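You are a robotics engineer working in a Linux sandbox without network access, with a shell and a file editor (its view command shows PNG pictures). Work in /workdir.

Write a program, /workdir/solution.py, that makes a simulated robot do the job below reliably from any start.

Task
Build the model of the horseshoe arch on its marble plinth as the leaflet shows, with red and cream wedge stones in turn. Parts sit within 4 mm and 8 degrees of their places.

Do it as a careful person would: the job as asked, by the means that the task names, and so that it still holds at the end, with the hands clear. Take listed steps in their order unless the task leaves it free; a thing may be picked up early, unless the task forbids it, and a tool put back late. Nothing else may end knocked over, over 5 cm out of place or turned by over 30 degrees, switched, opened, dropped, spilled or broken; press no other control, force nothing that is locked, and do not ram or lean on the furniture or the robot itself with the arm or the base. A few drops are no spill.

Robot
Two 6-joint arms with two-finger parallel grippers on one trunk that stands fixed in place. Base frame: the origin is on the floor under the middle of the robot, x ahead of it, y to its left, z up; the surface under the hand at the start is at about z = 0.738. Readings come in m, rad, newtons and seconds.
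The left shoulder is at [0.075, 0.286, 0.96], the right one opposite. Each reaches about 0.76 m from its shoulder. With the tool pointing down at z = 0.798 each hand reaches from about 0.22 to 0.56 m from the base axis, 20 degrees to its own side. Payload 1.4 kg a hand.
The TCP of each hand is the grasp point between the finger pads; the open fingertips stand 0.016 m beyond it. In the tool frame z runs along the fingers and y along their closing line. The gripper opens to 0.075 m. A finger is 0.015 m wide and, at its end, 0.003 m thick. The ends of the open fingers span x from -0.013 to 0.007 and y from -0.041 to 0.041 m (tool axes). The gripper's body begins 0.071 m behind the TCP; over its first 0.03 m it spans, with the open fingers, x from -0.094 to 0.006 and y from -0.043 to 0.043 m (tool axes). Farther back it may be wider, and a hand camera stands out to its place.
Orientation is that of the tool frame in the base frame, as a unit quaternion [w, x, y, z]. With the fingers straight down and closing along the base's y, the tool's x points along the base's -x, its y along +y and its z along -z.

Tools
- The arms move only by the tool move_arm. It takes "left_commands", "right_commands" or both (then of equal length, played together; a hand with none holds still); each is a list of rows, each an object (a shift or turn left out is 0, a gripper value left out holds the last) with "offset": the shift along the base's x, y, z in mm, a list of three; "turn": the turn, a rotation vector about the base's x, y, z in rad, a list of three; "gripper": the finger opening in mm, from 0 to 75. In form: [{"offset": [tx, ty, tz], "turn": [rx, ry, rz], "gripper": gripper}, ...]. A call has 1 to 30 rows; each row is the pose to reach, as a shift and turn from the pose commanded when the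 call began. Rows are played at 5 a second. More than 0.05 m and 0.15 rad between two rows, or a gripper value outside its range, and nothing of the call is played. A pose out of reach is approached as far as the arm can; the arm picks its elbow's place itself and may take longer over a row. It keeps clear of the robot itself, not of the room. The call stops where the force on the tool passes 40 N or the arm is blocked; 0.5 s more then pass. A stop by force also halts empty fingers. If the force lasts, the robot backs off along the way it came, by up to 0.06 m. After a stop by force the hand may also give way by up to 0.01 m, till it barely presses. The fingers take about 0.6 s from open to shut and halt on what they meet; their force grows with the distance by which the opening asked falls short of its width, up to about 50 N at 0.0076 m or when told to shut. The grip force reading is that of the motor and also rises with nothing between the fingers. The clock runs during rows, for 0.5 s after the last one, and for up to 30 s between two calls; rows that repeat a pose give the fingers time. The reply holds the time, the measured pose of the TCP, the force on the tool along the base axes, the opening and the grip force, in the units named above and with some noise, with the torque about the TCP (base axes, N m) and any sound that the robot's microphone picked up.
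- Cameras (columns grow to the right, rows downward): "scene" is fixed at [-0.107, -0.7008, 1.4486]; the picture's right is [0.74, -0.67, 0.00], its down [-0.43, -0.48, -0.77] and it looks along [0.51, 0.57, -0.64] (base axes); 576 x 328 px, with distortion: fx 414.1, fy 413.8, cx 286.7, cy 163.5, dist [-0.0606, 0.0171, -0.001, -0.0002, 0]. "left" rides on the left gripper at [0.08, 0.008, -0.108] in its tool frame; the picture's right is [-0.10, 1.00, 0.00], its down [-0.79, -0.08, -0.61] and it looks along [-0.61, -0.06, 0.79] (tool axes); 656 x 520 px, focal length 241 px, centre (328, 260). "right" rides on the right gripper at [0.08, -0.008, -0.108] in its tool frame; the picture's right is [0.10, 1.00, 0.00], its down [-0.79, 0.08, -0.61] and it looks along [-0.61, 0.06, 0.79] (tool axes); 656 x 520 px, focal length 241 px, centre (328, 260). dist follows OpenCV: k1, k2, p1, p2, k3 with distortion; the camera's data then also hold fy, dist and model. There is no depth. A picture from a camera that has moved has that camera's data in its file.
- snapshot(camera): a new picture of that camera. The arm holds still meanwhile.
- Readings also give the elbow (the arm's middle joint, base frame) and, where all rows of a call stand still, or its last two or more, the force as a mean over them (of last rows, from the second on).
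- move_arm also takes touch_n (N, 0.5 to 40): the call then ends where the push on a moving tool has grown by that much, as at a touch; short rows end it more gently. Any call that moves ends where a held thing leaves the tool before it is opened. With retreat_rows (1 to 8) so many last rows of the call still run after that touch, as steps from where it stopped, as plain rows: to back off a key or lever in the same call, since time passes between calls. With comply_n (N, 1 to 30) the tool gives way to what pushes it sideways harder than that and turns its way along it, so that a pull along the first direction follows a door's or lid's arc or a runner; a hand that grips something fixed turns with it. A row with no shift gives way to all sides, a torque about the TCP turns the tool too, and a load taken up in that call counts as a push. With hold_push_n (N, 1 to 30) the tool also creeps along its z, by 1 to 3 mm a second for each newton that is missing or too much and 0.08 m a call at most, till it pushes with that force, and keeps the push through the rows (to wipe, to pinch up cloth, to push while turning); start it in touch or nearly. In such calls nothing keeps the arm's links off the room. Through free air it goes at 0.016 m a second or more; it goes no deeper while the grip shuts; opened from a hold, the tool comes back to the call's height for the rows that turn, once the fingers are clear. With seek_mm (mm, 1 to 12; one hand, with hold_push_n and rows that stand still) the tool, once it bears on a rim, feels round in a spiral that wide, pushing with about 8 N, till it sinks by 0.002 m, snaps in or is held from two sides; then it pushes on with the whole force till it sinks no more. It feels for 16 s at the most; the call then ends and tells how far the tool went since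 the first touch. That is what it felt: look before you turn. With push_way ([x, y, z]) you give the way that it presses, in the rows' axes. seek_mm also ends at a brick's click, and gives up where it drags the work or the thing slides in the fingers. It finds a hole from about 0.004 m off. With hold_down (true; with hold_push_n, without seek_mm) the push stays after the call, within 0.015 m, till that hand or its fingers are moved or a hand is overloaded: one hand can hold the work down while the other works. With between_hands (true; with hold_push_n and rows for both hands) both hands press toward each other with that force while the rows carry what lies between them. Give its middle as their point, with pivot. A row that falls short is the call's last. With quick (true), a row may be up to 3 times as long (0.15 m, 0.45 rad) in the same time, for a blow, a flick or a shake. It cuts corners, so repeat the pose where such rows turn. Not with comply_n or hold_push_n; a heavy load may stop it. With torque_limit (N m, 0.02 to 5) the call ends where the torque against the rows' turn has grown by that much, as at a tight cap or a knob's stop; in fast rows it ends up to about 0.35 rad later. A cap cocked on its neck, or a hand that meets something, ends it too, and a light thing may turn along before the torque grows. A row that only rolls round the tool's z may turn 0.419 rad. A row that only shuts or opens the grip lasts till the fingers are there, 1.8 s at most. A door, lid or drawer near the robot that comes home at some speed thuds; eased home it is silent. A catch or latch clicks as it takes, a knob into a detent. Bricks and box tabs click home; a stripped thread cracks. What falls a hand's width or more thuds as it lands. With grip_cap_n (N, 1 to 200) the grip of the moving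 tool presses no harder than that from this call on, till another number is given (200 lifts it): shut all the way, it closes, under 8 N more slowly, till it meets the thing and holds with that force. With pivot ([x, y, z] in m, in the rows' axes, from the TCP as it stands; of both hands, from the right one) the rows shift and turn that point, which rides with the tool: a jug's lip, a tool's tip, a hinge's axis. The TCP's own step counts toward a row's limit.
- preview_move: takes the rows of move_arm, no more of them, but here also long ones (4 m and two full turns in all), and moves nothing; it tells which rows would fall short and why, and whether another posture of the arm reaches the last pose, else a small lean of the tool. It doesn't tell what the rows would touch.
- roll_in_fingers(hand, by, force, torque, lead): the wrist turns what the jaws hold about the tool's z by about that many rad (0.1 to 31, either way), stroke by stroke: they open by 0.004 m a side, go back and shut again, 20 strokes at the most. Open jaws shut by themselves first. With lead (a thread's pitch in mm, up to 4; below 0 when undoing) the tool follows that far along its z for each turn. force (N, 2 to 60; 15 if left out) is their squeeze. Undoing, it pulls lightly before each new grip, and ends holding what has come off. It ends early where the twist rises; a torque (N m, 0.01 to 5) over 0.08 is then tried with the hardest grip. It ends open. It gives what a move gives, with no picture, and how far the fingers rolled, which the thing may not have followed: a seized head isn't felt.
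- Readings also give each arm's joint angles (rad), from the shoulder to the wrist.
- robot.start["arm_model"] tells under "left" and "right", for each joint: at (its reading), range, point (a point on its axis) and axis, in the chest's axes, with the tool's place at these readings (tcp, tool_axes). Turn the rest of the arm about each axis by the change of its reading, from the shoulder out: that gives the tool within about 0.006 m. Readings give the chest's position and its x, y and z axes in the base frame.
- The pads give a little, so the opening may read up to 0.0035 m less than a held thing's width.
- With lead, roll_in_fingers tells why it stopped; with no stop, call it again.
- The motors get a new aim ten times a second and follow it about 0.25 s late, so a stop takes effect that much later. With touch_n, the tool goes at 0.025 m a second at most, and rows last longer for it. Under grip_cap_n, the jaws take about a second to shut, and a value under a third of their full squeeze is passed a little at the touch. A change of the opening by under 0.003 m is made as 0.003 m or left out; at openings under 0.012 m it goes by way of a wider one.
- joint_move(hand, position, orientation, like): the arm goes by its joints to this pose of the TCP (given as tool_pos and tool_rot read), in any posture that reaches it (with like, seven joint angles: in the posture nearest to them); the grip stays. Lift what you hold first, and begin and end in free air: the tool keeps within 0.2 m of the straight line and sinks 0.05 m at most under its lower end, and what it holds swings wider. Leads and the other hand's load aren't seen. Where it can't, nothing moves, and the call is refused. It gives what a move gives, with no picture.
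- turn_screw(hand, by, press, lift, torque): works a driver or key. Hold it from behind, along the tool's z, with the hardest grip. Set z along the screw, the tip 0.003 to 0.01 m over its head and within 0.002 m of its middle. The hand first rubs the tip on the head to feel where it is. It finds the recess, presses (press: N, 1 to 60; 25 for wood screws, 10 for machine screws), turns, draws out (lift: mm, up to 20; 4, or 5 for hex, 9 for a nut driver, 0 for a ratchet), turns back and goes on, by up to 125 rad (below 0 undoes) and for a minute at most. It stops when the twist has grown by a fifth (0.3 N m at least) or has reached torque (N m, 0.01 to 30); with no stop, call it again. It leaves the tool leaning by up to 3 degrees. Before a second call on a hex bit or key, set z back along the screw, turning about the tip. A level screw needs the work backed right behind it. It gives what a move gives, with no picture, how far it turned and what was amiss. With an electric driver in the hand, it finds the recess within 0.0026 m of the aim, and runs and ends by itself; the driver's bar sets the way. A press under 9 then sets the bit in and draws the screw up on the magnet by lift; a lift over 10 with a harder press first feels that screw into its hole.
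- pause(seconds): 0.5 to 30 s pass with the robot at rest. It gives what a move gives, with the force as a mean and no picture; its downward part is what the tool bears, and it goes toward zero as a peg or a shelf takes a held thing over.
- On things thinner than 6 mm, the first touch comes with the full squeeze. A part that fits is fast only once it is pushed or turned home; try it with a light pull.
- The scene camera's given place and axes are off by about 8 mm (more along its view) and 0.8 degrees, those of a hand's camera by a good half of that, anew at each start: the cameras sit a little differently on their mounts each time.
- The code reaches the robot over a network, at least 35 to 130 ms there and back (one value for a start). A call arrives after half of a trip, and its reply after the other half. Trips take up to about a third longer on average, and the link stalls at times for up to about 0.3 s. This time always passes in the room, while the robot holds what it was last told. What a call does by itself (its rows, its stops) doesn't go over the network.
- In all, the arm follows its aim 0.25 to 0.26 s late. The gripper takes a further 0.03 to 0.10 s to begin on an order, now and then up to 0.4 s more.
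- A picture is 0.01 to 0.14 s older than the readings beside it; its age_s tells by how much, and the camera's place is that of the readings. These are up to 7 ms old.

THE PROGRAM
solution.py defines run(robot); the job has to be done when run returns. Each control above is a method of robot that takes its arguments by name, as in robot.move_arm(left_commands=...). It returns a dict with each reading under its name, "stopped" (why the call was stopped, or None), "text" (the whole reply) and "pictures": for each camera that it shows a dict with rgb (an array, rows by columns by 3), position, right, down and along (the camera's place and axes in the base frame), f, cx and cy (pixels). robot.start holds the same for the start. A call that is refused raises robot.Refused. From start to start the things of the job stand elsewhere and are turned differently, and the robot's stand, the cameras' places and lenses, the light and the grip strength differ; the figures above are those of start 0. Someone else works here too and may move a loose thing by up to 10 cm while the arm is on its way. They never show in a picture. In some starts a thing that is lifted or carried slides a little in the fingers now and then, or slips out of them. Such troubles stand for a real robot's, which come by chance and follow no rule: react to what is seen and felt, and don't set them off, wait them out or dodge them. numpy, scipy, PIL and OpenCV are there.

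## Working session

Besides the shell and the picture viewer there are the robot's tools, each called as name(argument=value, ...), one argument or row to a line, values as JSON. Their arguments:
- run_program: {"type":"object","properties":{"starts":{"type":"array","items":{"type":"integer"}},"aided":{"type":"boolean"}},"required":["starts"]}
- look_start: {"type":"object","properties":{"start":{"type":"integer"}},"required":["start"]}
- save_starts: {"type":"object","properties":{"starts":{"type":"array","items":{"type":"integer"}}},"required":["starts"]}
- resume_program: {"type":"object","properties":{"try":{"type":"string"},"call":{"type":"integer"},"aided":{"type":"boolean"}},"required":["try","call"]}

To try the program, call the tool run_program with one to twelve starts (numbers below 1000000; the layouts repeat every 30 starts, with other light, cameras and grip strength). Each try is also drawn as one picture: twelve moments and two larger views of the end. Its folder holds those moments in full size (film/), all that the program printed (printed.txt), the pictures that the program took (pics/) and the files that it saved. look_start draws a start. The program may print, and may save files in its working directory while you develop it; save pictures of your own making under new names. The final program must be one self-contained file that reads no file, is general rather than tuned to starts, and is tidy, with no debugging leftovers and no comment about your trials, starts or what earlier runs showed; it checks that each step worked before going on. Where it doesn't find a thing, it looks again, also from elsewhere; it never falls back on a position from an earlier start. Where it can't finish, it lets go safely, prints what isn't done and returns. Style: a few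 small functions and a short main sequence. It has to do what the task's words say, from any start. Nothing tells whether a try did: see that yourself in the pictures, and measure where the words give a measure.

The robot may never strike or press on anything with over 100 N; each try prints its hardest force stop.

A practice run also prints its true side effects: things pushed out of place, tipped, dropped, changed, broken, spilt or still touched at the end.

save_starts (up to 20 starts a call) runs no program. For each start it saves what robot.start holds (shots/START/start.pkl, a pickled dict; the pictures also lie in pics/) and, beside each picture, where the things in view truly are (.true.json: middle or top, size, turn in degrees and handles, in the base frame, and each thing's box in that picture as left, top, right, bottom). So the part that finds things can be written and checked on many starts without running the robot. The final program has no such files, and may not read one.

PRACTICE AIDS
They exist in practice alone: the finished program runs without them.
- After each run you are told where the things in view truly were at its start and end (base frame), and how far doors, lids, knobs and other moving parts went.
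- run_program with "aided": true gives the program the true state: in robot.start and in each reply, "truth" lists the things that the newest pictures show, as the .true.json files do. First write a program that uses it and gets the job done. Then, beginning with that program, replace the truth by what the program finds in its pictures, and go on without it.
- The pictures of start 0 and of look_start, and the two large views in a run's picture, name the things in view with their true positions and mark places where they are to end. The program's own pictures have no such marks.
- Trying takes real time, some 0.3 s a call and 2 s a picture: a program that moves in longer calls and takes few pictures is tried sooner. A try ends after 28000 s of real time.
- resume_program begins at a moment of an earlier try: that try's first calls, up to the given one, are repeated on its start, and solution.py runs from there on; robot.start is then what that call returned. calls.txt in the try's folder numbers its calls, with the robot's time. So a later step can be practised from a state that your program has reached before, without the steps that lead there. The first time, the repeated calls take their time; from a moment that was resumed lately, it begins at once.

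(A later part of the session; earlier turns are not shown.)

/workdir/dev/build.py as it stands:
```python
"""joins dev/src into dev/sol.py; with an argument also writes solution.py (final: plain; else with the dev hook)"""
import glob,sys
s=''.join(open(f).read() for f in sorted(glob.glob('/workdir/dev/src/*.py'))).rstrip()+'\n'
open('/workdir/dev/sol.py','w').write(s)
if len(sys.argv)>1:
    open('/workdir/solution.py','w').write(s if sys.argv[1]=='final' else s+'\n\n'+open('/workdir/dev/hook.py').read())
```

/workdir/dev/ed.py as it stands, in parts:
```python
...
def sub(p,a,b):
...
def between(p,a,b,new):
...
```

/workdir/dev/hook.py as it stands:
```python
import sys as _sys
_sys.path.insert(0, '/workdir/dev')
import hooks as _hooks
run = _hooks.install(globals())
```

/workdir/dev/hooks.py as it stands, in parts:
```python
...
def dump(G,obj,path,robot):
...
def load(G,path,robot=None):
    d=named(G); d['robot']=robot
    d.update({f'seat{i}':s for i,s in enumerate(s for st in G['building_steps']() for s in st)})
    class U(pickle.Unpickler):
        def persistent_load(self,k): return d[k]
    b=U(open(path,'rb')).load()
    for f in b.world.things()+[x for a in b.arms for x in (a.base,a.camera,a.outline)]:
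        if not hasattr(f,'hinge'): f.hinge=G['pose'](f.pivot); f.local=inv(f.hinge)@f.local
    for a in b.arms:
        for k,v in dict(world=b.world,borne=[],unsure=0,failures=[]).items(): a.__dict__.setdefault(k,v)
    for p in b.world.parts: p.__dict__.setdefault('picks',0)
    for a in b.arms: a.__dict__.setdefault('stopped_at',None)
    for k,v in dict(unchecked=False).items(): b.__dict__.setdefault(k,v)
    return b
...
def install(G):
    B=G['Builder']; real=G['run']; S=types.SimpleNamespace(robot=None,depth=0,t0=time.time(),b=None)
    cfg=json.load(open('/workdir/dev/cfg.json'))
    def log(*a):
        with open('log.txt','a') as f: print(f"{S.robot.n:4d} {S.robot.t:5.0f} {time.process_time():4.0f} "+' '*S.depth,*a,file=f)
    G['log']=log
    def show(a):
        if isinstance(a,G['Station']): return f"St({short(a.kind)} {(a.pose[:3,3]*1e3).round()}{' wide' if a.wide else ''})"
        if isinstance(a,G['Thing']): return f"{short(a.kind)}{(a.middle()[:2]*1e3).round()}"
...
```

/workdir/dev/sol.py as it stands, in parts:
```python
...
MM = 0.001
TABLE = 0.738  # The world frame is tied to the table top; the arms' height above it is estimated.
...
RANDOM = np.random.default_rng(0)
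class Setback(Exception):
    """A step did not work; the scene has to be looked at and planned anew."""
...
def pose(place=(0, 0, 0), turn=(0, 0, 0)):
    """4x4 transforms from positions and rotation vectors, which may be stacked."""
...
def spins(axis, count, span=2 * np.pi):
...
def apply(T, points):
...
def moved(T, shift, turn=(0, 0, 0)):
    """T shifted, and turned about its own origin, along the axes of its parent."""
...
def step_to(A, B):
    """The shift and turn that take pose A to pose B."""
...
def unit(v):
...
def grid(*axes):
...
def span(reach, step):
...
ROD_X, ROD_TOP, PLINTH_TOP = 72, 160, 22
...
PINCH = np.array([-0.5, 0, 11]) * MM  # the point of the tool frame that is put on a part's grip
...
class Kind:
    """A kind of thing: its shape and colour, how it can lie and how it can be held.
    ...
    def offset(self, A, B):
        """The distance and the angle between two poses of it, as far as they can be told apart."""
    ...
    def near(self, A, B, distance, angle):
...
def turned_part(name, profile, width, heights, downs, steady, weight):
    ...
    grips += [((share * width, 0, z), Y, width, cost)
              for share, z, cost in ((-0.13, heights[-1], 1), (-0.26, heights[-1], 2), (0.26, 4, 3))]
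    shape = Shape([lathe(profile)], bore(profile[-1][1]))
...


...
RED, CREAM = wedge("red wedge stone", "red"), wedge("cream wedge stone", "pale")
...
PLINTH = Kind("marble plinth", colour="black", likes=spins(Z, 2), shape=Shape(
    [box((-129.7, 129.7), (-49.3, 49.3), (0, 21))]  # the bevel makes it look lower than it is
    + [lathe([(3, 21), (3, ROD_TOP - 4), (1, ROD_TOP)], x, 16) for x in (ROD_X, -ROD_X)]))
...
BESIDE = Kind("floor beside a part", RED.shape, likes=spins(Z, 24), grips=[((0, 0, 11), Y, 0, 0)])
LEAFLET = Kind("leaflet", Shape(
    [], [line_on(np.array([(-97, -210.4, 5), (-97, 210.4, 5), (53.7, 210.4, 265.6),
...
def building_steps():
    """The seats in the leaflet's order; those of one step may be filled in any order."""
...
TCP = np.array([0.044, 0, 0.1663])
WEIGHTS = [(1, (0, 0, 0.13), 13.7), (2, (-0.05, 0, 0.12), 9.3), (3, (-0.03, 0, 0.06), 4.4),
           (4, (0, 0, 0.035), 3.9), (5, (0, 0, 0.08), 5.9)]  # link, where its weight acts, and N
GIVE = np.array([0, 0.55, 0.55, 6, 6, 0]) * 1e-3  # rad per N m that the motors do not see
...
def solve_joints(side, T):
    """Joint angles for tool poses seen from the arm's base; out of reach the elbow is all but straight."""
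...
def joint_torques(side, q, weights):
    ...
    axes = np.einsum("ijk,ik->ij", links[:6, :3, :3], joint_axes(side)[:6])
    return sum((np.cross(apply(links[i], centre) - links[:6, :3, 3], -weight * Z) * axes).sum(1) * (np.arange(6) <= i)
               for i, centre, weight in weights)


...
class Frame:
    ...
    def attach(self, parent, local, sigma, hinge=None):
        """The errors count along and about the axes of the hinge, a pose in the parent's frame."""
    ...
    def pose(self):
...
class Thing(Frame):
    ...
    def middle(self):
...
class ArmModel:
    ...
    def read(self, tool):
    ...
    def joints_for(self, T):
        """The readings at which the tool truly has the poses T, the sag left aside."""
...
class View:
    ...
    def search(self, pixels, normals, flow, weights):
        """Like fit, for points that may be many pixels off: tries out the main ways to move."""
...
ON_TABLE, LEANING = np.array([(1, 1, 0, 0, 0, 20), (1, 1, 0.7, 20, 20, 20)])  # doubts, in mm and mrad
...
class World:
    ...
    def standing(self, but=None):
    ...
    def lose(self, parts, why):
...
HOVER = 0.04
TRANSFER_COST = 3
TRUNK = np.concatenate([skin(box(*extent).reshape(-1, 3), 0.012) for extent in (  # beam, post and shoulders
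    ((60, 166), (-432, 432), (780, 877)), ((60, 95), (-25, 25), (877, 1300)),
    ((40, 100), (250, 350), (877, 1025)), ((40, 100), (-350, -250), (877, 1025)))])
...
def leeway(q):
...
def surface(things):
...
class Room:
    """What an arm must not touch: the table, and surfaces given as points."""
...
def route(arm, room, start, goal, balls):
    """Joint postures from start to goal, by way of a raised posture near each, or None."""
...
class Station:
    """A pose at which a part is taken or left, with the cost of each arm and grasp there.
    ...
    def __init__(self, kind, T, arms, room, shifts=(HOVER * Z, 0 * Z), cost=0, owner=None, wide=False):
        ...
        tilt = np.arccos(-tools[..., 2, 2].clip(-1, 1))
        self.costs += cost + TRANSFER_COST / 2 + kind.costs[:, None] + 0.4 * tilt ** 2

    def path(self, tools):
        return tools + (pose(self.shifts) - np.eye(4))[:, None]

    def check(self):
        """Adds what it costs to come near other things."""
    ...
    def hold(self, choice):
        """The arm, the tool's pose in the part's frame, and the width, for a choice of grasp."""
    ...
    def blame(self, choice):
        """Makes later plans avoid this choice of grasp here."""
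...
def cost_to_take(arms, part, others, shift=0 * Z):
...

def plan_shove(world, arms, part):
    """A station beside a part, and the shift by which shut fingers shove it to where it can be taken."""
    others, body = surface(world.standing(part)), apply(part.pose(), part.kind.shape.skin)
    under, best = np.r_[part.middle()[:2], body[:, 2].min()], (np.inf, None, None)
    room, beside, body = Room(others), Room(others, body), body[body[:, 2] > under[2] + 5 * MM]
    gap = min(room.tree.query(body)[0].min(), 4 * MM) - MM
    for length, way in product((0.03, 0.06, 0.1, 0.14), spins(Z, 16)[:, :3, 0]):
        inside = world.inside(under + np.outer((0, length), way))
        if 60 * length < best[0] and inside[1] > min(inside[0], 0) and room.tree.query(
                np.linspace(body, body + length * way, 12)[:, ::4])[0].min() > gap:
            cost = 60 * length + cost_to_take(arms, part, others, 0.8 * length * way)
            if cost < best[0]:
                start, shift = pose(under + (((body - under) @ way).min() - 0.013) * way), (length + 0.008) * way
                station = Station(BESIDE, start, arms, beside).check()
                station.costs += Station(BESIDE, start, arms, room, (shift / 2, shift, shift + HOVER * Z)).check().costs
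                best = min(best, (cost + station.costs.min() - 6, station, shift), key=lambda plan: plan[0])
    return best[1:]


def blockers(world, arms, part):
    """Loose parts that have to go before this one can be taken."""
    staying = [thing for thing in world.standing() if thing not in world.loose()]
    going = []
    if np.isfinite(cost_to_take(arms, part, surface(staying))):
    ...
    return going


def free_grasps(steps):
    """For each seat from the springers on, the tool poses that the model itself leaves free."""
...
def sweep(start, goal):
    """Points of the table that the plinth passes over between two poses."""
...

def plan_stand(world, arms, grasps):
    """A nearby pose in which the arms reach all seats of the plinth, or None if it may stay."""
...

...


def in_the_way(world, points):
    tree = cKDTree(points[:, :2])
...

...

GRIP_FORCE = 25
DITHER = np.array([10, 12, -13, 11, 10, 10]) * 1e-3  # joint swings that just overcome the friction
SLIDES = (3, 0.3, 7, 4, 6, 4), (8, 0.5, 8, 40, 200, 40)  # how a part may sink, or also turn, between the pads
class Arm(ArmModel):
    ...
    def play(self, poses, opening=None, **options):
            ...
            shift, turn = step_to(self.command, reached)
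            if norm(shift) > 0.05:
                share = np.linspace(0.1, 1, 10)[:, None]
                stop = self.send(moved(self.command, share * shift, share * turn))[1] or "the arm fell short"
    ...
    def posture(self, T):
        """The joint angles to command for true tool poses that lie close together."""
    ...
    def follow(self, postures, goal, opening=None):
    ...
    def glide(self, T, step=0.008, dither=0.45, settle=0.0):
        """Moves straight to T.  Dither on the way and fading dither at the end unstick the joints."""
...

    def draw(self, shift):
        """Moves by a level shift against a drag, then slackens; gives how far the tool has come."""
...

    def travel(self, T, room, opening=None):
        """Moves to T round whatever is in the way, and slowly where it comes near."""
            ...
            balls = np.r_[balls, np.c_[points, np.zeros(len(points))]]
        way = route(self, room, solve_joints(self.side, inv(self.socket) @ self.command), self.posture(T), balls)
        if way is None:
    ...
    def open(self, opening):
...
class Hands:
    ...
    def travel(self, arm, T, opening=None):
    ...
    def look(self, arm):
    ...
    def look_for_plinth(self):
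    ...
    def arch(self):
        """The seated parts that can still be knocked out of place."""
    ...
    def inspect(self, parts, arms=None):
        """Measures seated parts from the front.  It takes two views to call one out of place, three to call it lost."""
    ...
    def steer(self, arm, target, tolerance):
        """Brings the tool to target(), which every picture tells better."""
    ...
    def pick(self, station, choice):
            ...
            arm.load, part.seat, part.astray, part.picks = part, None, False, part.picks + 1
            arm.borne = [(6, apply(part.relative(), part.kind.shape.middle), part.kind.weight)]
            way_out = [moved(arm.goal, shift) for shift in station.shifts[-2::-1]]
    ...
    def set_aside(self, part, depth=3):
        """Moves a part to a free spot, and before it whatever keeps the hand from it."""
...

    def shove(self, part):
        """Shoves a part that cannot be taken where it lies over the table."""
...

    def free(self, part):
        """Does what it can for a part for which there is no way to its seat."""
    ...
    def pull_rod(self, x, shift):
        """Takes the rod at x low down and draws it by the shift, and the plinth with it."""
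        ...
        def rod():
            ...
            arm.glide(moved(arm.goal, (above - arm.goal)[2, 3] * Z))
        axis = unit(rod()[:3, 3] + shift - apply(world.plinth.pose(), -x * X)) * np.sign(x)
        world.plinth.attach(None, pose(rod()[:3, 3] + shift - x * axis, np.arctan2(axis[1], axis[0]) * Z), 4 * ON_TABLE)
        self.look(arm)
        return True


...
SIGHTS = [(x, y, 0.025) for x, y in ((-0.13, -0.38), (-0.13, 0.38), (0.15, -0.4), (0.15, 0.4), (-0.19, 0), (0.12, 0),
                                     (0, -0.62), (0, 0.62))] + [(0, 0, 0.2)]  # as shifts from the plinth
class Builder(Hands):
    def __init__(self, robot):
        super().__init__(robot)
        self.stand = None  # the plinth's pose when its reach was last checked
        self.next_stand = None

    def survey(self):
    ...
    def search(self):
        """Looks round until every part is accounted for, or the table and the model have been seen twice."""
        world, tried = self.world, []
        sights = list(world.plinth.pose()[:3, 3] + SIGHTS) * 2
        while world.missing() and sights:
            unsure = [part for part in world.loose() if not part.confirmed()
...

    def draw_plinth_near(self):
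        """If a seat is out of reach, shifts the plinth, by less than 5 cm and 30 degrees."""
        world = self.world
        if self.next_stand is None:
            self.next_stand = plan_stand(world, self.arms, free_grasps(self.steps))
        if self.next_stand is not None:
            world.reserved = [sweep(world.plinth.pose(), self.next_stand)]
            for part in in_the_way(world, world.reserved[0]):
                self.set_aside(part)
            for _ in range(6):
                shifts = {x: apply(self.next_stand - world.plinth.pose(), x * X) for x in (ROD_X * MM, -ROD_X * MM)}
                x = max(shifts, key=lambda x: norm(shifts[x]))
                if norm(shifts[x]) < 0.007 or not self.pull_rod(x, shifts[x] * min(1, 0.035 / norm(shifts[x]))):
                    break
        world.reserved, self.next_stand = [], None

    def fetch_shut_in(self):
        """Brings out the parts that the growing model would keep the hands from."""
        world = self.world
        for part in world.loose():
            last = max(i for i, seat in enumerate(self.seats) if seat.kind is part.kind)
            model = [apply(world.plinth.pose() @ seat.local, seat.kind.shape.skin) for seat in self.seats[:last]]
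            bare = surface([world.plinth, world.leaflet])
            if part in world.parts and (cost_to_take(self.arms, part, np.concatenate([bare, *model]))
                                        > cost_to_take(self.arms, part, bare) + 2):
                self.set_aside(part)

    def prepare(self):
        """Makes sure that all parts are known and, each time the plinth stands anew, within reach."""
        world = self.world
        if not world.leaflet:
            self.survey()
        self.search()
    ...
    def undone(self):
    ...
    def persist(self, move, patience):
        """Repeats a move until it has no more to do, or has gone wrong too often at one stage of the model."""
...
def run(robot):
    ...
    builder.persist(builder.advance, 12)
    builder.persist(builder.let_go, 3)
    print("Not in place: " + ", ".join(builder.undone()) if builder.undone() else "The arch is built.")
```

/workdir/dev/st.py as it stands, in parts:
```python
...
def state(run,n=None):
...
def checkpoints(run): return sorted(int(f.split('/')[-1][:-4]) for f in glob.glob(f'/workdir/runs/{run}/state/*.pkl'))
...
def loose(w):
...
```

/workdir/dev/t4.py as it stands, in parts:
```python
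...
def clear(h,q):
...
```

```bash
cd /workdir/dev; sed -n 128,389p src/40_finding.py; grep -l "plinth was moved" ../runs/*/printed.txt ../runs/*/log.txt | head; grep -n "joint_torques\|borne" src/*.py hooks.py | cut -c1-110
```

```text
        headings = spins(Z, 1 if kind.round and abs(rest[2, 2]) > 0.9 else 24)
        guesses = [self.slide(kind, T, self.edges[large]) for T in pose(middle * (1, 1, 0)) @ headings @ rest]
        for score, T in sorted(guesses, key=lambda guess: -guess[0])[:8]:
            if score > 0.36:
                score, T, share = self.refine(kind, T, 8 * ON_TABLE, [(8, 6, 4)] * large + [(3, 2, 2), (1.5, 1, 1)])
                if self.looks_like(kind, T):
                    yield score * share ** 0.3 * (1 if rest is kind.rests[0] else 0.92), kind, T, share

    def part(self, place, lyings, may_lean):
        """The best fit of the kinds in their resting poses; a fair fit gives the place for a second round."""
        fits = [(0, None, None, 0)]
        for _ in range(2):
            fits += [fit for kind, rest in lyings for fit in self.fits(kind, rest, place)]
            fits.sort(key=lambda fit: -fit[0])
            score, kind, T, _ = fits[0]
            if score < FAIR_MATCH:
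                break
            place = apply(T, kind.shape.middle)
        for _, kind, T, _ in fits[:16] if may_lean and score < 0.75 else ():
            if kind:
                score, T, share = self.refine(kind, T, 8 * LEANING, [(3, 2, 2), (2, 1.5), (1.5, 1, 1)])
                fits += [(0.82 * score * share ** 0.3, kind, T, share)] * bool(self.looks_like(kind, T))
        return max(fits, key=lambda fit: fit[0])


class World:
    """The things on the table, kept up to date by every picture."""

    def __init__(self):
        self.belief = Belief()
        self.plinth = self.leaflet = self.cells = None
        self.parts, self.expected = [], dict(STOCK)
        self.ground, self.reserved = [], []  # where the table is known to be, and is to be kept free
        self.lost_at = []
        self.upset = False  # whether parts may lie otherwise than they were laid out

    def things(self):
        return [thing for thing in (self.plinth, self.leaflet) if thing] + self.parts

    def standing(self, but=None):
        return [thing for thing in self.things() if thing.parent in (None, self.plinth) and thing is not but]

    def loose(self, kind=None):
        return [part for part in self.parts if not part.parent and kind in (None, part.kind)]

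    def missing(self):
        return [kind for kind, count in self.expected.items()
                if sum(part.kind is kind and part.confirmed() for part in self.parts) < count]

    def inside(self, points):
        """How far the points lie within the piece of table over which the things were laid out."""
        sides = ConvexHull(self.ground).equations
        return -(points[:, :2] @ sides[:, :2].T + sides[:, 2]).max(1)

    def model_shows(self):
        """Whether the last picture, on the whole, bore out the plinth and what is built on it."""
        return sum(thing.share * (thing.match - FAIR_MATCH) for thing in self.things()
                   if self.plinth in (thing, thing.parent) and thing.match is not None) >= 0

    def forget(self, part):
        if part.confirmed():
            self.lost_at.append(np.r_[part.middle()[:2], TABLE + 0.025])
        self.parts.remove(part)
        self.belief.release(part.slot)

    def lose(self, parts, why):
        for part in parts:
            if part in self.parts:
                self.forget(part)
        self.upset = True
        raise Setback(f"the {parts[0].kind.name} {why}")

    def hidden(self, point, eye):
        before = point + 0.025 * unit(eye - point)
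        return any(thing.kind.shape.hides(apply(back, eye), apply(back, [before]), 0)[0]
                   for thing in self.standing() if norm(thing.middle() - point) > 0.07
                   for back in [inv(thing.pose())])

    def outlines(self, view, things, root):
        """For each thing in sight: pixels, normals, flow for the whitened errors, and weights."""
        view.refresh()
        shapes = [(thing, thing.kind.shape, inv(thing.pose())) for thing in self.things()]
        hand = [(shape, inv(T)) for shape, T in view.arm.blinds()]
        camera, outlines = view.arm.camera.motion(), {}
        for thing in things:
            blinds = hand + [(shape, back) for other, shape, back in shapes if other is not thing]
            large = thing.kind.shape.radius > 0.06
            pixels, normals, flow, thing.share = view.outline(
                thing.kind.shape, thing.pose(), [] if thing.kind is OPEN_HAND else blinds, 220 if large else 90)
            if len(pixels) >= 15:
                weights = np.full(len(pixels), 0.08 if thing.kind is LEAFLET else 0.25)
                outlines[thing] = pixels, normals, flow @ ((thing.motion() - camera) @ root), weights
        return outlines

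    def align(self, view, things):
        """Fits the things to the picture together, and learns from those that match."""
        before, root = self.belief.mean.copy(), self.belief.root()
        z = information = None
        for thing in things:
            thing.match = None
        for reaches in ((3, 2, 1.5, 1), (1, 1)):
            outlines = self.outlines(view, things, root)
            if outlines and z is None:
                z = view.search(*map(np.concatenate, zip(*outlines.values())))
                self.belief.mean = before + root @ z
                outlines = self.outlines(view, things, root) if z.any() else outlines
            if not outlines:
                self.belief.mean = before
                return view.refresh()
            pixels, normals, flow, weights = map(np.concatenate, zip(*outlines.values()))
            z, information, support = view.fit(pixels - flow @ z, normals, flow, weights, z, reaches)
            self.belief.mean = before + root @ z
            for thing, (_, normals, _, _) in outlines.items():
                thing.match = match(normals, support[:len(normals)]) / thing.kind.clearness
                support = support[len(normals):]
            things = [thing for thing in outlines if thing.match > FAIR_MATCH]
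            if view.arm.rough() and np.average([thing.match for thing in outlines],
                                               weights=[len(o[0]) for o in outlines.values()]) < 0.52:
                things = []
        self.belief.cov = root @ np.linalg.solve(information, root.T)
        view.refresh()
        for thing in things:
            if thing.match > GOOD_MATCH and thing.share > 0.5:
                thing.seen_from.append(view.eye)

    def realign(self, view, thing, *doubts):
        """Fits a thing where it is believed to be or, if enough of it shows to fit clearly better, with a doubt."""
        before, fits = (self.belief.mean, self.belief.cov), []
        shares = (0.5 if thing.parent is view.arm else 0.25, 0.45, 1)
        for doubt, handicap, share in zip((0, *doubts), (0, 0.15, 0.25), shares):
            self.belief.mean, self.belief.cov = (array.copy() for array in before)
            self.belief.loosen(thing.slot, doubt)
            self.align(view, [thing])
            fits.append((max(thing.match or 0, FAIR_MATCH) - handicap, thing.match, self.belief.mean, self.belief.cov))
            if fits[-1][0] > 0.8 or thing.share < share:
                break
        _, thing.match, self.belief.mean, self.belief.cov = max(fits, key=lambda fit: fit[0])
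        view.refresh()

    def find_plinth(self, view):
        """Finds the plinth at first, or again after it was moved; its x points to the robot's right."""
        centre, reach = (self.plinth.middle(), (0.13, 0.13)) if self.plinth else ((0.52, 0), (0.22, 0.62))
        poses = pose((*centre[:2], TABLE), -np.pi * Z) @ spins(Z, 30, np.pi)
        shifts = grid(span(reach[0], 0.012), span(reach[1], 0.012), [0])
        rough = view.arm.rough()
        sigma = 20 * ON_TABLE + rough * np.array([0, 0, 15, 50, 50, 0])
        others = [thing for thing in self.things() if self.plinth not in (thing, thing.parent)]
        T = Finder(view, [] if rough else others).large_thing(PLINTH, poses, shifts, sigma)
        if T is None or self.plinth and rough:
            return
        if self.plinth and T[:3, 0] @ self.plinth.pose()[:3, 0] < 0:
            T = T @ PLINTH.likes[1]
        ray = T[:3, 3] - view.eye
        level = pose(view.eye + ray * (TABLE - view.eye[2]) / ray[2], np.arctan2(T[1, 0], T[0, 0]) * Z)
        if self.plinth:
            self.plinth.attach(None, level, 3 * ON_TABLE)
        else:
            self.plinth = Thing(self.belief, PLINTH, level, (40, 40, 0, 0, 0, 100))
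            ahead, across = span(0.4, 0.004), span(0.76, 0.004)
            self.cells = level[:3, 3] + grid(ahead, across, [0.014]).reshape(len(ahead), -1, 3)
        self.align(view, [self.plinth])

    def find_leaflet(self, view):
        poses = pose(self.plinth.pose()[:3, 3] + 0.27 * X, np.outer(span(0.42, 0.06), Z))
        shifts = grid(span(0.16, 0.012), span(0.36, 0.012), [0])
        T = Finder(view, self.things()).large_thing(
            LEAFLET, poses, shifts, np.array([20, 20, 1, 4, 4, 100]))
        if T is not None:
            level = pose((*T[:2, 3], TABLE), np.arctan2(T[1, 0], T[0, 0]) * Z)
            self.leaflet = self.leaflet or Thing(self.belief, LEAFLET, level, 0)
            self.leaflet.attach(None, level, (5, 5, 0.5, 2, 2, 20))
            self.align(view, [self.leaflet])

    def find_parts(self, view, doubted):
        """Tells anew what the doubted parts are, and adds the parts that were not known."""
        finder = Finder(view, [thing for thing in self.things() if thing not in doubted])
        blobs = list(finder.blobs(self.cells))
        for part in doubted:
            if all(norm((place - part.middle())[:2]) > part.kind.shape.radius for _, place in blobs) \
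                    or not part.confirmed():
                if part.match < FAIR_MATCH:
                    self.forget(part)
        for colour, place in blobs:
            self.identify(finder, place, [(kind, rest) for kind in STOCK if kind.colour == colour
                                          for rest in (kind.rests if self.upset else kind.rests[:1])])

    def find_strays(self, view):
        """Looks for lost parts where the table is not their background: on the plinth and at the leaflet's foot."""
        finder = Finder(view, self.parts)
        for thing, x, y, floor in ((self.plinth, span(0.1, 0.05), (-0.022, 0.022), PLINTH_TOP * MM),
                                   (self.leaflet, [-0.115], span(0.2, 0.05), 0)):
            places = apply(thing.pose(), grid(x, y, [floor + 0.014]))
            for place in places[view.within_range(places, 0.8)]:
                self.identify(finder, place, [(kind, moved(rest, floor * Z))
                                              for kind in self.missing() for rest in kind.rests])

    def find_in_groove(self, view, seat):
        """Looks for a lost stone that has tumbled into the panel's groove at its seat."""
        finder, home = Finder(view, self.parts), self.plinth.pose() @ seat.local
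        fits = [finder.refine(seat.kind, home @ pose((x, 0, z), turn * Y), 4 * LEANING, [(4, 3, 2), (2, 1, 1)])
                for x, z, turn in grid(span(7 * MM, 7 * MM), span(7 * MM, 7 * MM), np.arange(0.4, 6, 0.3))]
        score, T, share = max(fits, key=lambda fit: fit[0])
        if score > 0.65 and share > 0.5 and finder.looks_like(seat.kind, T):
            ray = T[:3, 3] - view.eye
            T = moved(T, ray * ((home - T)[:3, 3] @ home[:3, 1]) / (ray @ home[:3, 1]))
            self.align(view, [self.enter(seat.kind, T, score)])

    def identify(self, finder, place, lyings):
        """Adds the part that lies at the place in one of these ways, if there is one."""
        if np.isfinite(finder.redness_at(place[None, None])) and len(self.belief.free) > 1:
            score, kind, T, share = finder.part(place, lyings, self.upset)
            if score > GOOD_MATCH and share > 0.7:
                part = self.enter(kind, T, score)
                part.judged_from = norm(place - finder.view.eye)
                self.align(finder.view, [part])
                finder.cover(part.kind.shape, part.pose())

    def enter(self, kind, T, score):
        """Notes a part that was found, unless what was thought to be there fits as well."""
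        there = [old for old in self.loose() if norm((old.middle() - apply(T, kind.shape.middle))[:2]) < 0.022]
        for old in there:
            if (old.match or 0) > score - 0.03:
                return old
            if old.kind is kind and kind.lies_flat(T) and kind.lies_flat(old.pose()) and kind.near(old.pose(), T, 1, 0.15):
                old.attach(None, moved(old.pose(), (T - old.pose())[:3, 3]), 3 * ON_TABLE)
                return old
        part = Thing(self.belief, kind, T, 6 * (ON_TABLE if kind.lies_flat(T) else LEANING))
        for old in there:
            part.seen_from += old.seen_from
            self.forget(old)
        self.parts.append(part)
        return part

    def observe(self, arm, picture):
        """Brings everything that stands on the table up to date with a new picture."""
        arm.note_picture(picture)
        view = View(picture, arm)
        if arm.width > OPEN - 0.5 * MM and len(arm.outline.seen_from) < 6:
            self.align(view, [arm.outline])
        for thing in self.standing():
            self.belief.loosen(thing.slot, 0.06 * thing.seat.doubts[0] if thing.seat else (0.05, 0.05, 0, 0, 0, 0.4))
        self.align(view, self.standing())
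        near = self.plinth and view.within_range(self.plinth.pose()[:3, 3]) and not stretch(arm.q)
        if near and self.plinth.amiss() and not arm.rough():
            self.realign(view, self.plinth, 5 * ON_TABLE)
        if not self.plinth or near and self.plinth.share > 0.25 and (self.plinth.match or 0) < 0.5:
            self.find_plinth(view)
        if not self.plinth or arm.rough():
            return view
        if not self.leaflet or self.leaflet.amiss():
            self.find_leaflet(view)
        doubted = [part for part in self.loose()
                   if part.match is not None and part.share > 0.8 and view.within_range(part.middle(), 0.85)
                   and (part.match < FAIR_MATCH or norm(part.middle() - view.eye) < 0.65 * part.judged_from)]
        if self.upset and self.leaflet and self.missing():
            self.find_strays(view)
            doubted = [part for part in doubted if part in self.parts]
        if doubted or self.missing():
            self.find_parts(view, doubted)
        return view


../runs/019_start62/log.txt
../runs/019_start66/log.txt
src/20_parts.py:241:def joint_torques(side, q, weights):
src/20_parts.py:250:    torque = joint_torques(side, q, WEIGHTS)
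src/30_belief.py:286:    """How well an outline is borne out, with weight on the direction in which it is wors
src/60_acting.py:17:        self.borne = []  # the weights that the commands make up for
src/60_acting.py:62:                part, self.load, self.borne, self.goal = self.load, None, [], self.pose()
src/60_acting.py:73:        return q - sag(self.side, middle) - joint_torques(self.side, middle, self.borne) /
src/60_acting.py:139:        self.borne = []
src/60_acting.py:288:            arm.borne = [(6, apply(part.relative(), part.kind.shape.middle), part.kind.we
hooks.py:27:        for k,v in dict(world=b.world,borne=[],unsure=0,failures=[]).items(): a.__dict__.setdefaul
```

```bash
cd /workdir/dev; export OMP_NUM_THREADS=1; cp -r src ../tmp/src_047; python - <<'E'
import re,glob,numpy as np
for f in sorted(glob.glob('/workdir/runs/0[34]*/log.txt')):
    L=open(f).read().split('\n')
    for i,l in enumerate(L):
        m=re.search(r'pick St\((foot|capital|shaft) (\[.*?\]).*tilt (\d+) grip \[(.*?)\] w\d+ cost ([\d.]+)',l)
        if m:
            g=np.array(m[4].split(),float)
            if np.hypot(*g[:2])>2.5:
                nxt=[x for x in L[i+1:i+12]]
                k=next((j for j,x in enumerate(nxt) if '== advance' in x),len(nxt))
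                print(f.split('/')[-2],m[1],m[3],'off %.0f z %.0f'%(np.hypot(*g[:2]),g[2]),m[5],[x.split('SETBACK')[1][:50] for x in nxt[:k] if 'SETBACK' in x])
E
```

```text
030_start96 shaft 30 off 6 z 4 6.3 []
042_start238 foot 48 off 5 z 10 5.1 []
042_start238 capital 54 off 5 z 18 5.2 []
047_start1003 foot 48 off 10 z 10 6.9 [' the column foot was not between the fingers']
047_start1003 foot 48 off 10 z 10 7.5 [' the column foot was not between the fingers']
047_start1044 capital 54 off 5 z 18 10.0 []
047_start1068 foot 48 off 10 z 10 6.1 [' the column foot was not between the fingers']
047_start1068 foot 48 off 5 z 10 6.9 []
047_start65 foot 42 off 10 z 10 12.0 [' the hand does not get to its place']
```

```bash
cd /workdir/dev; export OMP_NUM_THREADS=1; cat ed.py; python - <<'E'
from ed import *
sub(20,'((-0.13, heights[-1], 1), (-0.26, heights[-1], 2), (0.26, 4, 3))','((-0.13, heights[-1], 1), (0.26, 4, 3))')
sub(20,'''LEAFLET = Kind(''','''ON_TOP = Kind("top of a part", RED.shape, likes=spins(Z, 24),  # a hand on its side reaches farthest
              grips=[((0, 0, 10), (0, np.cos(roll), np.sin(roll)), 0, 1) for roll in (0, 0.95, -0.95, 1.15, -1.15)])
LEAFLET = Kind(''')
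sub(20,'''WEIGHTS = [(1, (0, 0, 0.13), 13.7), (2, (-0.05, 0, 0.12), 9.3), (3, (-0.03, 0, 0.06), 4.4),
           (4, (0, 0, 0.035), 3.9), (5, (0, 0, 0.08), 5.9)]''','''WEIGHTS = [(1, (0, 0, 0.13), -13.7 * Z), (2, (-0.05, 0, 0.12), -9.3 * Z), (3, (-0.03, 0, 0.06), -4.4 * Z),
           (4, (0, 0, 0.035), -3.9 * Z), (5, (0, 0, 0.08), -5.9 * Z)]''')
sub(20,'def joint_torques(side, q, weights):','def joint_torques(side, q, forces):')
sub(20,''', -weight * Z) * axes).sum(1) * (np.arange(6) <= i)
               for i, centre, weight in weights)''',''', force) * axes).sum(1) * (np.arange(6) <= i)
               for i, centre, force in forces)''')

sub(50,'''        self.costs += cost + TRANSFER_COST / 2 + kind.costs[:, None] + 0.4 * tilt ** 2
''','''        self.costs += cost + TRANSFER_COST / 2 + kind.costs[:, None] + 0.4 * tilt ** 2
        if isinstance(owner, Thing) and not owner.parent:  # rather than try on, the part is shoved
            self.costs[self.costs > 20] = np.inf
''')
between(50,'def plan_shove','def blockers','''def plan_shove(world, arms, part):
    """A station beside or on top of a part, and the shift by which shut fingers bring it to where it can be taken."""
    others, body = surface(world.standing(part)), apply(part.pose(), part.kind.shape.skin)
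    under, height, best = np.r_[part.middle()[:2], body[:, 2].min()], np.ptp(body[:, 2]), (np.inf, None, None)
    room, beside, body = Room(others), Room(others, body), body[body[:, 2] > under[2] + 5 * MM]
    gap = min(room.tree.query(body)[0].min(), 4 * MM) - MM
    for length, way in product((0.03, 0.06, 0.1, 0.14), spins(Z, 16)[:, :3, 0]):
        inside = world.inside(under + np.outer((0, length), way))
        if 60 * length < best[0] and inside[1] > min(inside[0], 0) and room.tree.query(
                np.linspace(body, body + length * way, 12)[:, ::4])[0].min() > gap:
            cost = 60 * length + cost_to_take(arms, part, others, 0.8 * length * way)
            holds = [(BESIDE, (((body - under) @ way).min() - 0.013) * way, (length + 0.008) * way),
                     (ON_TOP, height * (Z - 0.3 * way), length * way)]
            for kind, place, shift in holds[:1 + (height < 0.04)] if cost < best[0] else ():
                start = pose(under + place)
                station = Station(kind, start, arms, beside).check()
                if cost + station.costs.min() - 4 < best[0]:
                    station.costs += Station(kind, start, arms, room, (shift / 2, shift, shift + HOVER * Z)).check().costs
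                    best = min(best, (cost + station.costs.min() - 6, station, shift), key=lambda plan: plan[0])
    return best[1:]


''')
between(50,'def plan_stand','def in_the_way','''def plan_stand(world, arms, home, grasps):
    """A pose in which the arms reach all seats of the plinth, or None if it may stay.

    If at all possible it is so close to the plinth's home that the plinth can be left there.
    """
    def awkwardness(T):
        return sum(8 / (0.1 + sum((leeway(arm.joints_for(T @ tools)) > 0.07).sum() for arm in arms)) ** 1.5
                   for tools in grasps)

    stands = [(moved(home, (x, y, 0), turn * Z), abs(turn) + 5 * abs(y))
              for x, y, turn in grid(span(0.042, 0.0105)[:5], span(0.042, 0.021), span(0.36, 0.06))
              if np.hypot(x, y) < NEAR_HOME]
    stands += [(home @ pose(-y * Y), 8 + 20 * y) for y in np.arange(0.06, 0.18, 0.01)
               if world.inside(apply(home, [-y * Y]))[0] > 0]
    now, leaflet = world.plinth.pose(), cKDTree(surface([world.leaflet])[:, :2])
    best = (awkwardness(now) - 1.5, None)
    for T, cost in stands:
        if cost < best[0] and leaflet.query(sweep(now, T)[:, :2])[0].min() > 0.008:
            cost += awkwardness(T) + 0.4 * len(in_the_way(world, sweep(now, T)))
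            best = min(best, (cost, T), key=lambda stand: stand[0])
    return best[1]


''')
sub(50,'TRANSFER_COST = 3\n','TRANSFER_COST = 3\nNEAR_HOME = 0.043  # how far from where it stood the plinth may be left\n')

sub(60,'self.borne = []  # the weights that the commands make up for','self.borne = []  # the forces on the tool that the commands make up for')
sub(60,'            if norm(shift) > 0.05:\n','            if norm(shift) > 0.05 + sum(7 * MM * norm(force) for _, _, force in self.borne):\n')
sub(60,'part.kind.shape.middle), part.kind.weight)]','part.kind.shape.middle), -part.kind.weight * Z)]')
between(60,'    def draw(self','    def travel(self, T, room','''    def strain(self, T, force):
        """Moves to a pose close by while it takes up this force on the fingertips."""
        self.borne = [(6, PINCH, force)]
        first, last = self.commanded(), self.posture(T)
        count = 2 + int(np.abs(last - first).max() / 0.06)
        self.follow(np.linspace(first, last, 2 * count + 1)[1:] + np.outer((0.45, -0.45) * count, DITHER), T)

    def draw(self, shift, press=0):
        """Moves by a level shift, taking up the drag by degrees, then slackens; gives how far the tool has come."""
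        start, goal, way, come, drag = self.pose(), self.goal, unit(shift), 0 * Z, 0
        try:
            self.strain(goal, press * Z)
            while (shift - come) @ way > 3 * MM and drag < MOST_DRAG:
                self.strain(moved(goal, min(come @ way + 0.012, norm(shift)) * way), press * Z - drag * way)
                come = step_to(start, self.pose())[0] * (1, 1, 0)
                drag += max(150 * (step_to(goal, self.goal)[0] - come) @ way, -0.5)
        finally:
            self.strain(moved(goal, come), 0 * Z)
        return come

    def commanded(self):
        return solve_joints(self.side, inv(self.socket) @ self.command)

''')
sub(60,'route(self, room, solve_joints(self.side, inv(self.socket) @ self.command), self.posture(T), balls)','route(self, room, self.commanded(), self.posture(T), balls)')
sub(60,'GRIP_FORCE = 25\n','GRIP_FORCE, MOST_DRAG = 25, 20\n')
between(60,'    def shove(self','    def free(self','''    def push(self, station, thing, shift):
        """Sets shut fingers down at a station by the thing and moves them by the shift; gives how far they came."""
        choice = station.costs.min(2).argmin()
        arm, grasp, _ = station.hold(choice)
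        station.blame(choice)  # should it be needed again, another way is tried
        beside = moved(station.pose @ grasp, -thing.middle())
        self.travel(arm, moved(beside, thing.middle() + station.shifts[0]), 1 * MM)
        self.look(arm)
        try:
            self.steer(arm, lambda: moved(beside, thing.middle()), 2 * MM)
            come = arm.draw(shift, (2 + 2 * thing.kind.weight) * (station.kind is ON_TOP))
            arm.glide(moved(arm.goal, -0.008 * unit(shift) * (station.kind is BESIDE)))
        finally:
            arm.glide(moved(arm.goal, station.shifts[0]))
        return come

    def shove(self, part):
        """Moves a part that cannot be taken where it lies over the table."""
        station, shift = plan_shove(self.world, self.arms, part)
        if station:
            shift = self.push(station, part, shift)
            part.attach(None, moved(part.pose(), shift), 0)
            self.world.lose([part], "had to be shoved")

''')
sub(60,'''        axis = unit(rod()[:3, 3] + shift - apply(world.plinth.pose(), -x * X)) * np.sign(x)
        world.plinth.attach(None, pose(rod()[:3, 3] + shift - x * axis, np.arctan2(axis[1], axis[0]) * Z), 4 * ON_TABLE)
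        self.look(arm)
        return True
''','''        world.note_drag(x, shift)
        self.look(arm)
        return True

    def push_plinth(self, x, length):
        """Pushes the plinth's front at x back by the length."""
        plinth, room = self.world.plinth, Room(surface(self.world.standing()))
        back = plinth.pose()[:3, 1]
        station, turned = (Station(BESIDE, plinth.pose() @ pose((x, -0.057, 2 * MM), turn * Z), self.arms, room,
                                   (HOVER * Z - 0.02 * back, 0 * Z)).check() for turn in (0, -0.7 * length / x))
        station.costs += turned.costs
        if np.isinf(station.costs.min()):
            return False
        self.unchecked = True
        self.world.note_drag(x, self.push(station, plinth, (length + 0.005) * back) - 0.005 * back)
        return True
''')
sub(40,'''    def hidden(self, point, eye):''','''    def note_drag(self, x, shift):
        """Notes that the plinth was moved by the shift at the point x of its long axis."""
        point, pivot = apply(self.plinth.pose(), np.outer((x, x - np.sign(x) * np.hypot(x, 0.13)), X))
        axis = unit(point + shift - pivot) * np.sign(x)
        self.plinth.attach(None, pose(point + shift - x * axis, np.arctan2(axis[1], axis[0]) * Z), 4 * ON_TABLE)

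    def hidden(self, point, eye):''')
sub(60,'''        self.stand = None  # the plinth's pose when its reach was last checked
        self.next_stand = None
''','''        self.home = self.stand = None  # the plinth's pose at first, and when its reach was last checked
        self.next_stand = None
''')
sub(60,'''        sights = list(world.plinth.pose()[:3, 3] + SIGHTS) * 2
''','''        askew = world.plinth.pose() @ pose(turn=RANDOM.normal(np.pi / 2, 0.1) * Z)
        sights = [*(askew[:3, 3] + SIGHTS), *apply(askew, SIGHTS)]
''')
between(60,'    def draw_plinth_near','    def fetch_shut_in','''    def draw_plinth_near(self):
        """If a seat is out of reach, draws the plinth nearer by its rods."""
        world = self.world
        if self.home is None:
            self.home = world.plinth.pose()
        if self.next_stand is None:
            self.next_stand = plan_stand(world, self.arms, self.home, free_grasps(self.steps))
        if self.next_stand is not None:
            world.reserved = [sweep(world.plinth.pose(), self.next_stand)]
            for part in in_the_way(world, world.reserved[0]):
                self.set_aside(part)
            for _ in range(14):
                shifts = {x: apply(self.next_stand - world.plinth.pose(), x * X) for x in (ROD_X * MM, -ROD_X * MM)}
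                x = max(shifts, key=lambda x: norm(shifts[x]))
                if norm(shifts[x]) < 0.007 or not self.pull_rod(x, shifts[x] * min(1, 0.035 / norm(shifts[x]))):
                    break
        world.reserved, self.next_stand = [], None

    def push_plinth_back(self):
        """If the plinth had to be drawn far, walks it back toward its home, end by end."""
        plinth = self.world.plinth
        while self.stand is not None and not PLINTH.near(self.home, self.stand, NEAR_HOME + 4 * MM, 0.45):
            self.looks.clear()
            self.look_for_plinth()
            gaps = {x: apply(inv(plinth.pose()) @ self.home, x * X)[1] for x in (0.112, -0.112)}
            x = max(gaps, key=gaps.get)
            length = min(0.02 + (gaps[x] - gaps[-x]) / 1.3, gaps[x], 0.045)
            if PLINTH.near(self.home, plinth.pose(), 0.033, 0.3) or length < 0.01 or not self.push_plinth(x, length):
                self.stand = None
                self.inspect(self.arch())

''')
sub(60,'''            if part in world.parts and (cost_to_take(self.arms, part, np.concatenate([bare, *model]))
                                        > cost_to_take(self.arms, part, bare) + 2):
                self.set_aside(part)
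''','''            cost = part in world.parts and cost_to_take(self.arms, part, bare)
            if np.isinf(cost):
                self.shove(part)
            elif cost and cost_to_take(self.arms, part, np.concatenate([bare, *model])) > cost + 2:
                self.set_aside(part)
''')
sub(60,'"""Brings out the parts that the growing model would keep the hands from."""','"""Brings out the parts that are out of reach, or that the growing model would keep the hands from."""')
sub(60,'''    builder.persist(builder.let_go, 3)
''','''    builder.persist(builder.let_go, 3)
    builder.persist(builder.push_plinth_back, 5)
''')
E
python build.py; sed -n 120,175p hooks.py
```

```text
import glob
def F(n): return glob.glob(f'/workdir/dev/src/{n}_*.py')[0] if isinstance(n,int) else n
def sub(p,a,b):
    p=F(p); s=open(p).read(); assert s.count(a)==1,(p,a,s.count(a)); open(p,'w').write(s.replace(a,b))
def between(p,a,b,new):
    p=F(p); s=open(p).read(); assert s.count(a)==1,(a,s.count(a)); i=s.index(a); j=s.index(b,i+1) if b else len(s); open(p,'w').write(s[:i]+new+s[j:])
        if done>=cfg.get('stop_after',99) or os.path.exists('/workdir/STOP') or os.path.exists('STOP') or S.robot.t>cfg.get('max_time',6000): raise KeyboardInterrupt
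        return adv(self)
    B.advance=adv2
    init=B.__init__
    def init2(self,robot):
        if cfg.get('states') and robot.start['time']>0:
            def miss(s):
                f=open(f'/workdir/runs/{s[0]}/replies.pkl','rb'); pickle.load(f); q={}
                while True:
                    n,_,_,r=pickle.load(f); q.update(r)
                    if n==s[1]: return abs(q['time']-robot.start['time'])*.001+sum(norm(np.subtract(q[k],robot.start[k])) for k in ('left_tool_pos','right_tool_pos'))
            cfg['state']='/workdir/runs/%s/state/%d.pkl'%tuple(min(cfg['states'],key=miss))
        if cfg.get('state') and robot.start['time']>0:
            self.__dict__.update(load(G,cfg['state'],robot).__dict__); robot.n=int(os.path.basename(cfg['state'])[:-4])
            for a in self.arms: a.__dict__.setdefault('failures',[])
            self.__dict__.setdefault('pushes',0); self.__dict__.setdefault('next_stand',None)
            if cfg.get('more'): cfg['stop_after']=cfg['more']+sum(p.seat is not None for p in self.world.parts); cfg['max_time']=robot.start['time']+cfg.get('span',500)
            if cfg.get('patch'): exec(cfg['patch'],G,{'self':self})
        else:
            init(self,robot)
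            if cfg.get('patch'): exec(cfg['patch'],G,{'self':self})
        S.b=self
    B.__init__=init2
    def run(robot):
        S.robot=Proxy(robot); cv2.setNumThreads(1)
        if cfg.get('drop'):
            rng=np.random.default_rng(int(abs(robot.start['left_tool_pos'][0])*1e6)+cfg.get('seed',0)); D=dict(part=None,rows=None,done=set())
            def dropper(kw):
                arm=next((a for a in S.b.arms if a.load),None)
                if not arm: D['part']=None; return
                if arm.load is not D['part']:
                    k=short(arm.load.kind); D['part']=arm.load; D['rows']=int(rng.integers(3,35)) if rng.random()<cfg['drop'].get(k,0) and k not in D['done'] else None
                rows=kw.get(arm.hand+'_commands')
                if D['rows'] is None or not rows: return
                if len(rows)<=D['rows']: D['rows']-=len(rows); return
                i=D['rows']; D['rows']=None; rows=(rows+[rows[-1]]*2)[:i+2]
                kw[arm.hand+'_commands']=rows[:i]+[dict(r,gripper=arm.width*1e3+8) for r in rows[i:]]+[rows[-1]]*2
                if arm.load.kind not in G['STONES']: D['done'].add(short(arm.load.kind))
                log('DEV DROP'); return True
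            S.robot.dropper=dropper
        said=[]; G['print']=lambda *a:(said.append(' '.join(map(str,a))),log('PRINT',*a))
        try: real(S.robot)
        except KeyboardInterrupt: said.append('stopped by dev')
        except Exception: log(traceback.format_exc()); said.append(traceback.format_exc()[-500:])
        for i,s in enumerate(S.b.seats):
            p=S.b.part_in(s)
            if p: log('END seat',i,short(p.kind),(G['apply'](p.relative(),p.kind.shape.middle)-G['apply'](s.local,p.kind.shape.middle))*1e3,np.degrees(p.kind.offset(p.relative(),s.local)[1]).round(1))
        print(f"{len(said)-1} setbacks; calls {S.robot.n} pics {S.robot.pics} cpu {time.process_time():.0f} MB {__import__('resource').getrusage(0).ru_maxrss>>10} real {time.time()-S.t0:.0f};",said[-1] if said else '')
    return run
```

```bash
cd /workdir/dev; export OMP_NUM_THREADS=1; python - <<'E'
from ed import *
between(60,'    def push_plinth_back','    def fetch_shut_in','''    def push_plinth_back(self):
        """If the plinth had to be drawn far, pushes one of its ends back; gives False once it is near its home."""
        if self.drawn_far:
            self.looks.clear()
            self.look_for_plinth()
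            now = self.world.plinth.pose()
            gaps = {x: apply(inv(now) @ self.home, x * X)[1] for x in (0.112, -0.112)}
            x = max(gaps, key=gaps.get)
            length = min(0.02 + (gaps[x] - gaps[-x]) / 1.3, gaps[x], 0.045)
            if length > 0.01 and not PLINTH.near(self.home, now, 0.033, 0.25):
                self.push_plinth(x, length)
            else:
                self.inspect(self.arch())
                self.drawn_far = False
        return self.drawn_far

''')
sub(60,'''        if np.isinf(station.costs.min()):
            return False
        self.unchecked = True
        self.world.note_drag(x, self.push(station, plinth, (length + 0.005) * back) - 0.005 * back)
        return True
''','''        if np.isinf(station.costs.min()):
            raise Setback("the hands do not get at the plinth")
        shift = self.push(station, plinth, (length + 0.005) * back) - 0.005 * back
        self.world.note_drag(x, shift)
        if shift @ back < length / 2:
            raise Setback("the plinth does not slide")
''')
sub(60,'''        self.next_stand = None

    def survey''','''        self.next_stand, self.drawn_far = None, False

    def survey''')
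sub(60,'''            world.reserved = [sweep(world.plinth.pose(), self.next_stand)]
''','''            self.drawn_far |= not PLINTH.near(self.home, self.next_stand, NEAR_HOME, 0.4)
            world.reserved = [sweep(world.plinth.pose(), self.next_stand)]
''')
sub(60,'''    print("Not in place: " + ", ".join(builder.undone()) if builder.undone() else "The arch is built.")''',
'''    undone = builder.undone() + [PLINTH.name] * builder.drawn_far
    print("Not in place: " + ", ".join(undone) if undone else "The arch is built.")''')
sub('hooks.py',"dict(unchecked=False)","dict(unchecked=False,home=None,drawn_far=False)")
import json
c=json.load(open('cfg0.json')); c['trace']+=['push_plinth','push']; json.dump(c,open('cfg0.json','w')); json.dump(c,open('cfg.json','w'))
E
python build.py x; cat > t25.py <<'E'
from st import *
gr=free_grasps(building_steps())
for run in (25,1029,1044,1028,65,1003,1056,1068,1009,1071,1073):
  R=f'047_start{run}'
  b=state(R,checkpoints(R)[1] if run not in(1056,) else None); w=b.world
  for a in b.arms: a.failures=[]
  g=np.array(w.ground[:8]); now=w.plinth.pose(); d=g[1]-g[0]
  home=pose((*g.mean(0),TABLE),np.arctan2(d[1],d[0])*Z); w.plinth.attach(None,home,0)
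  t=time.time(); T=plan_stand(w,b.arms,home,gr)
  print(run,(home[:2,3]*1e3).round(),'->',None if T is None else ((T[:2,3]*1e3).round(),np.round(PLINTH.offset(home,T),3).tolist(),[sum(int((leeway(a.joints_for(T@t))>0.07).sum()) for a in b.arms) for t in gr][-1]),'%.0fs'%(time.time()-t))
  if T is not None: w.plinth.attach(None,T,0)
  for part in w.loose():
    if cost_to_take(b.arms,part,surface([w.plinth,w.leaflet]))<20: continue
    t=time.time(); s,sh=plan_shove(w,b.arms,part)
    print('   ',part.kind.name,(part.middle()*1e3).round(),s and (s.kind.name,(sh*1e3).round(),s.costs.min()),'%.0fs'%(time.time()-t))
    if s:
        arm,g,_=s.hold(s.costs.min(2).argmin()); T=s.pose@g; print('       tilt %.0f'%np.degrees(np.arccos(-T[2,2])),np.degrees(arm.joints_for(T)))
E
python t25.py
```

```text
Still running in the background as job /tmp/bash_jobs.1000/d8be04427e7f (pid 15434).
```

```bash
sleep 60; cat /tmp/bash_jobs.1000/d8be04427e7f/std*; top -bn1 | head -10
```

```text
25 [593.  66.] -> (array([473.,  71.]), [0.12, 0.0], 8) 3s
    cream wedge stone [439. 168. 751.] ('top of a part', array([23., 55.,  0.]), np.float32(5.1434054)) 62s
       tilt 12 [ 9.  40.7 95.5 48.1 76.8 84.6]
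1029 [607.  43.] -> (array([487.,  46.]), [0.12, 0.0], 8) 2s
    cream wedge stone [478. -14. 751.] ('top of a part', array([ 38., -92.,   0.]), np.float32(5.7636724)) 127s
       tilt 54 [ 35.7  34.8 122.9 -31.8  95.3   8. ]
1044 [633.  31.] -> (array([493.,  16.]), [0.14, 0.0], 7) 3s
    red wedge stone [474. -17. 751.] ('top of a part', array([129., -54.,   0.]), np.float32(5.9974785)) 69s
       tilt 56 [ 39.1  37.7 130.7 -38.4 114.8 101.3]
1028 [591. -63.] -> (array([485., -35.]), [0.11, 0.0], 12) 3s
    cream wedge stone [460.   1. 751.] ('top of a part', array([-28.,  11.,   0.]), np.float32(5.4367247)) 124s
       tilt 36 [ 39.4  41.   96.    8.4 102.4  19.5]
65 [592. -12.] -> (array([492., -19.]), [0.1, 0.0], 7) 3s
    cream wedge stone [473.  11. 751.] ('top of a part', array([ 54., 129.,   0.]), np.float32(6.0042686)) 77s
       tilt 55 [ 31.5  41.9 124.  -34.6  93.3  82.8]
    column foot [693. -47. 746.] ('top of a part', array([-28., -11.,   0.]), np.float32(6.748562)) 6s
       tilt 55 [ 17.7  68.2  69.2 -13.7  86.3  87.9]
    red wedge stone [483. -55. 751.] ('top of a part', array([129.,  54.,   0.]), np.float32(5.878767)) 99s
       tilt 54 [ 38.6  36.4 135.2 -47.6  97.1 -88.6]
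    column foot [ 770. -169.  746.] ('top of a part', array([-99., -99.,   0.]), np.float32(8.049434)) 3s
       tilt 58 [ 13.3  77.5  48.3  -2.7 112.8  85.2]
    column capital [ 795. -337.  750.] ('top of a part', array([-42.,  42.,   0.]), np.float32(8.5018)) 4s
       tilt 71 [  2.3  83.3  47.2 -22.9  98.4 -75.9]
1003 [617. -11.] -> (array([507., -23.]), [0.11, 0.0], 5) 3s
1056 [301. 547.] -> (array([270., 547.]), [0.031, 0.12], 22) 5s
    springer block [ 212. 1015.  756.] ('top of a part', array([ 38., -92.,   0.]), np.float32(7.044052)) 12s
       tilt 66 [-80.   76.6  55.1 -18.  100.7  85.1]
1068 [ 431. -511.] -> (array([ 410., -511.]), [0.021, 0.06], 17) 5s
    column capital [ 494. -942.  750.] None 0s
1009 [ 492. -245.] -> (array([ 482., -245.]), [0.011, 0.36], 11) 4s
1071 [ 518. -357.] -> (array([ 497., -357.]), [0.021, 0.36], 7) 3s
1073 [555. -50.] -> (array([513., -50.]), [0.042, 0.18], 4) 3s
top - 20:07:19 up 20:01,  0 users,  load average: 1.19, 1.08, 0.76
Tasks: 81 total, 1 running, 79 sleep, 0 d-sleep, 0 stopped, 1 zombie
%Cpu(s):  2.4 us,  0.0 sy,  0.0 ni, 95.2 id,  0.0 wa,  0.0 hi,  0.0 si,  2.4 st 
MiB Mem :   3984.7 total,   2840.2 free,    441.8 used,    998.6 buff/cache     
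MiB Swap:      0.0 total,      0.0 free,      0.0 used.   3542.9 avail Mem 

  PID USER      PR  NI    VIRT    RES    SHR S  %CPU  %MEM     TIME+ COMMAND
    1 root      10 -10   67380  14764  10036 S   0.0   0.4   7:44.37 process_a+
    2 root      20   0       0      0      0 S   0.0   0.0   0:00.02 kthreadd
    3 root      20   0       0      0      0 S   0.0   0.0   0:00.00 pool_work+
```

```bash
cd /workdir/dev; export OMP_NUM_THREADS=1; python - <<'E'
from ed import *
sub(50,'''    gap = min(room.tree.query(body)[0].min(), 4 * MM) - MM
''','''    gap = min(room.tree.query(body)[0].min(), 4 * MM) - MM
    low_and_far = height < 0.04 and min(norm(arm.socket[:2, 3] - under[:2]) for arm in arms) > 0.63
''')
sub(50,'holds[:1 + (height < 0.04)]','holds[:1 + low_and_far]')
import json
c=json.load(open('cfg0.json')); c['stop_after']=1; json.dump(c,open('cfg.json','w'))
E
python build.py x
```

```text
(no output)
```

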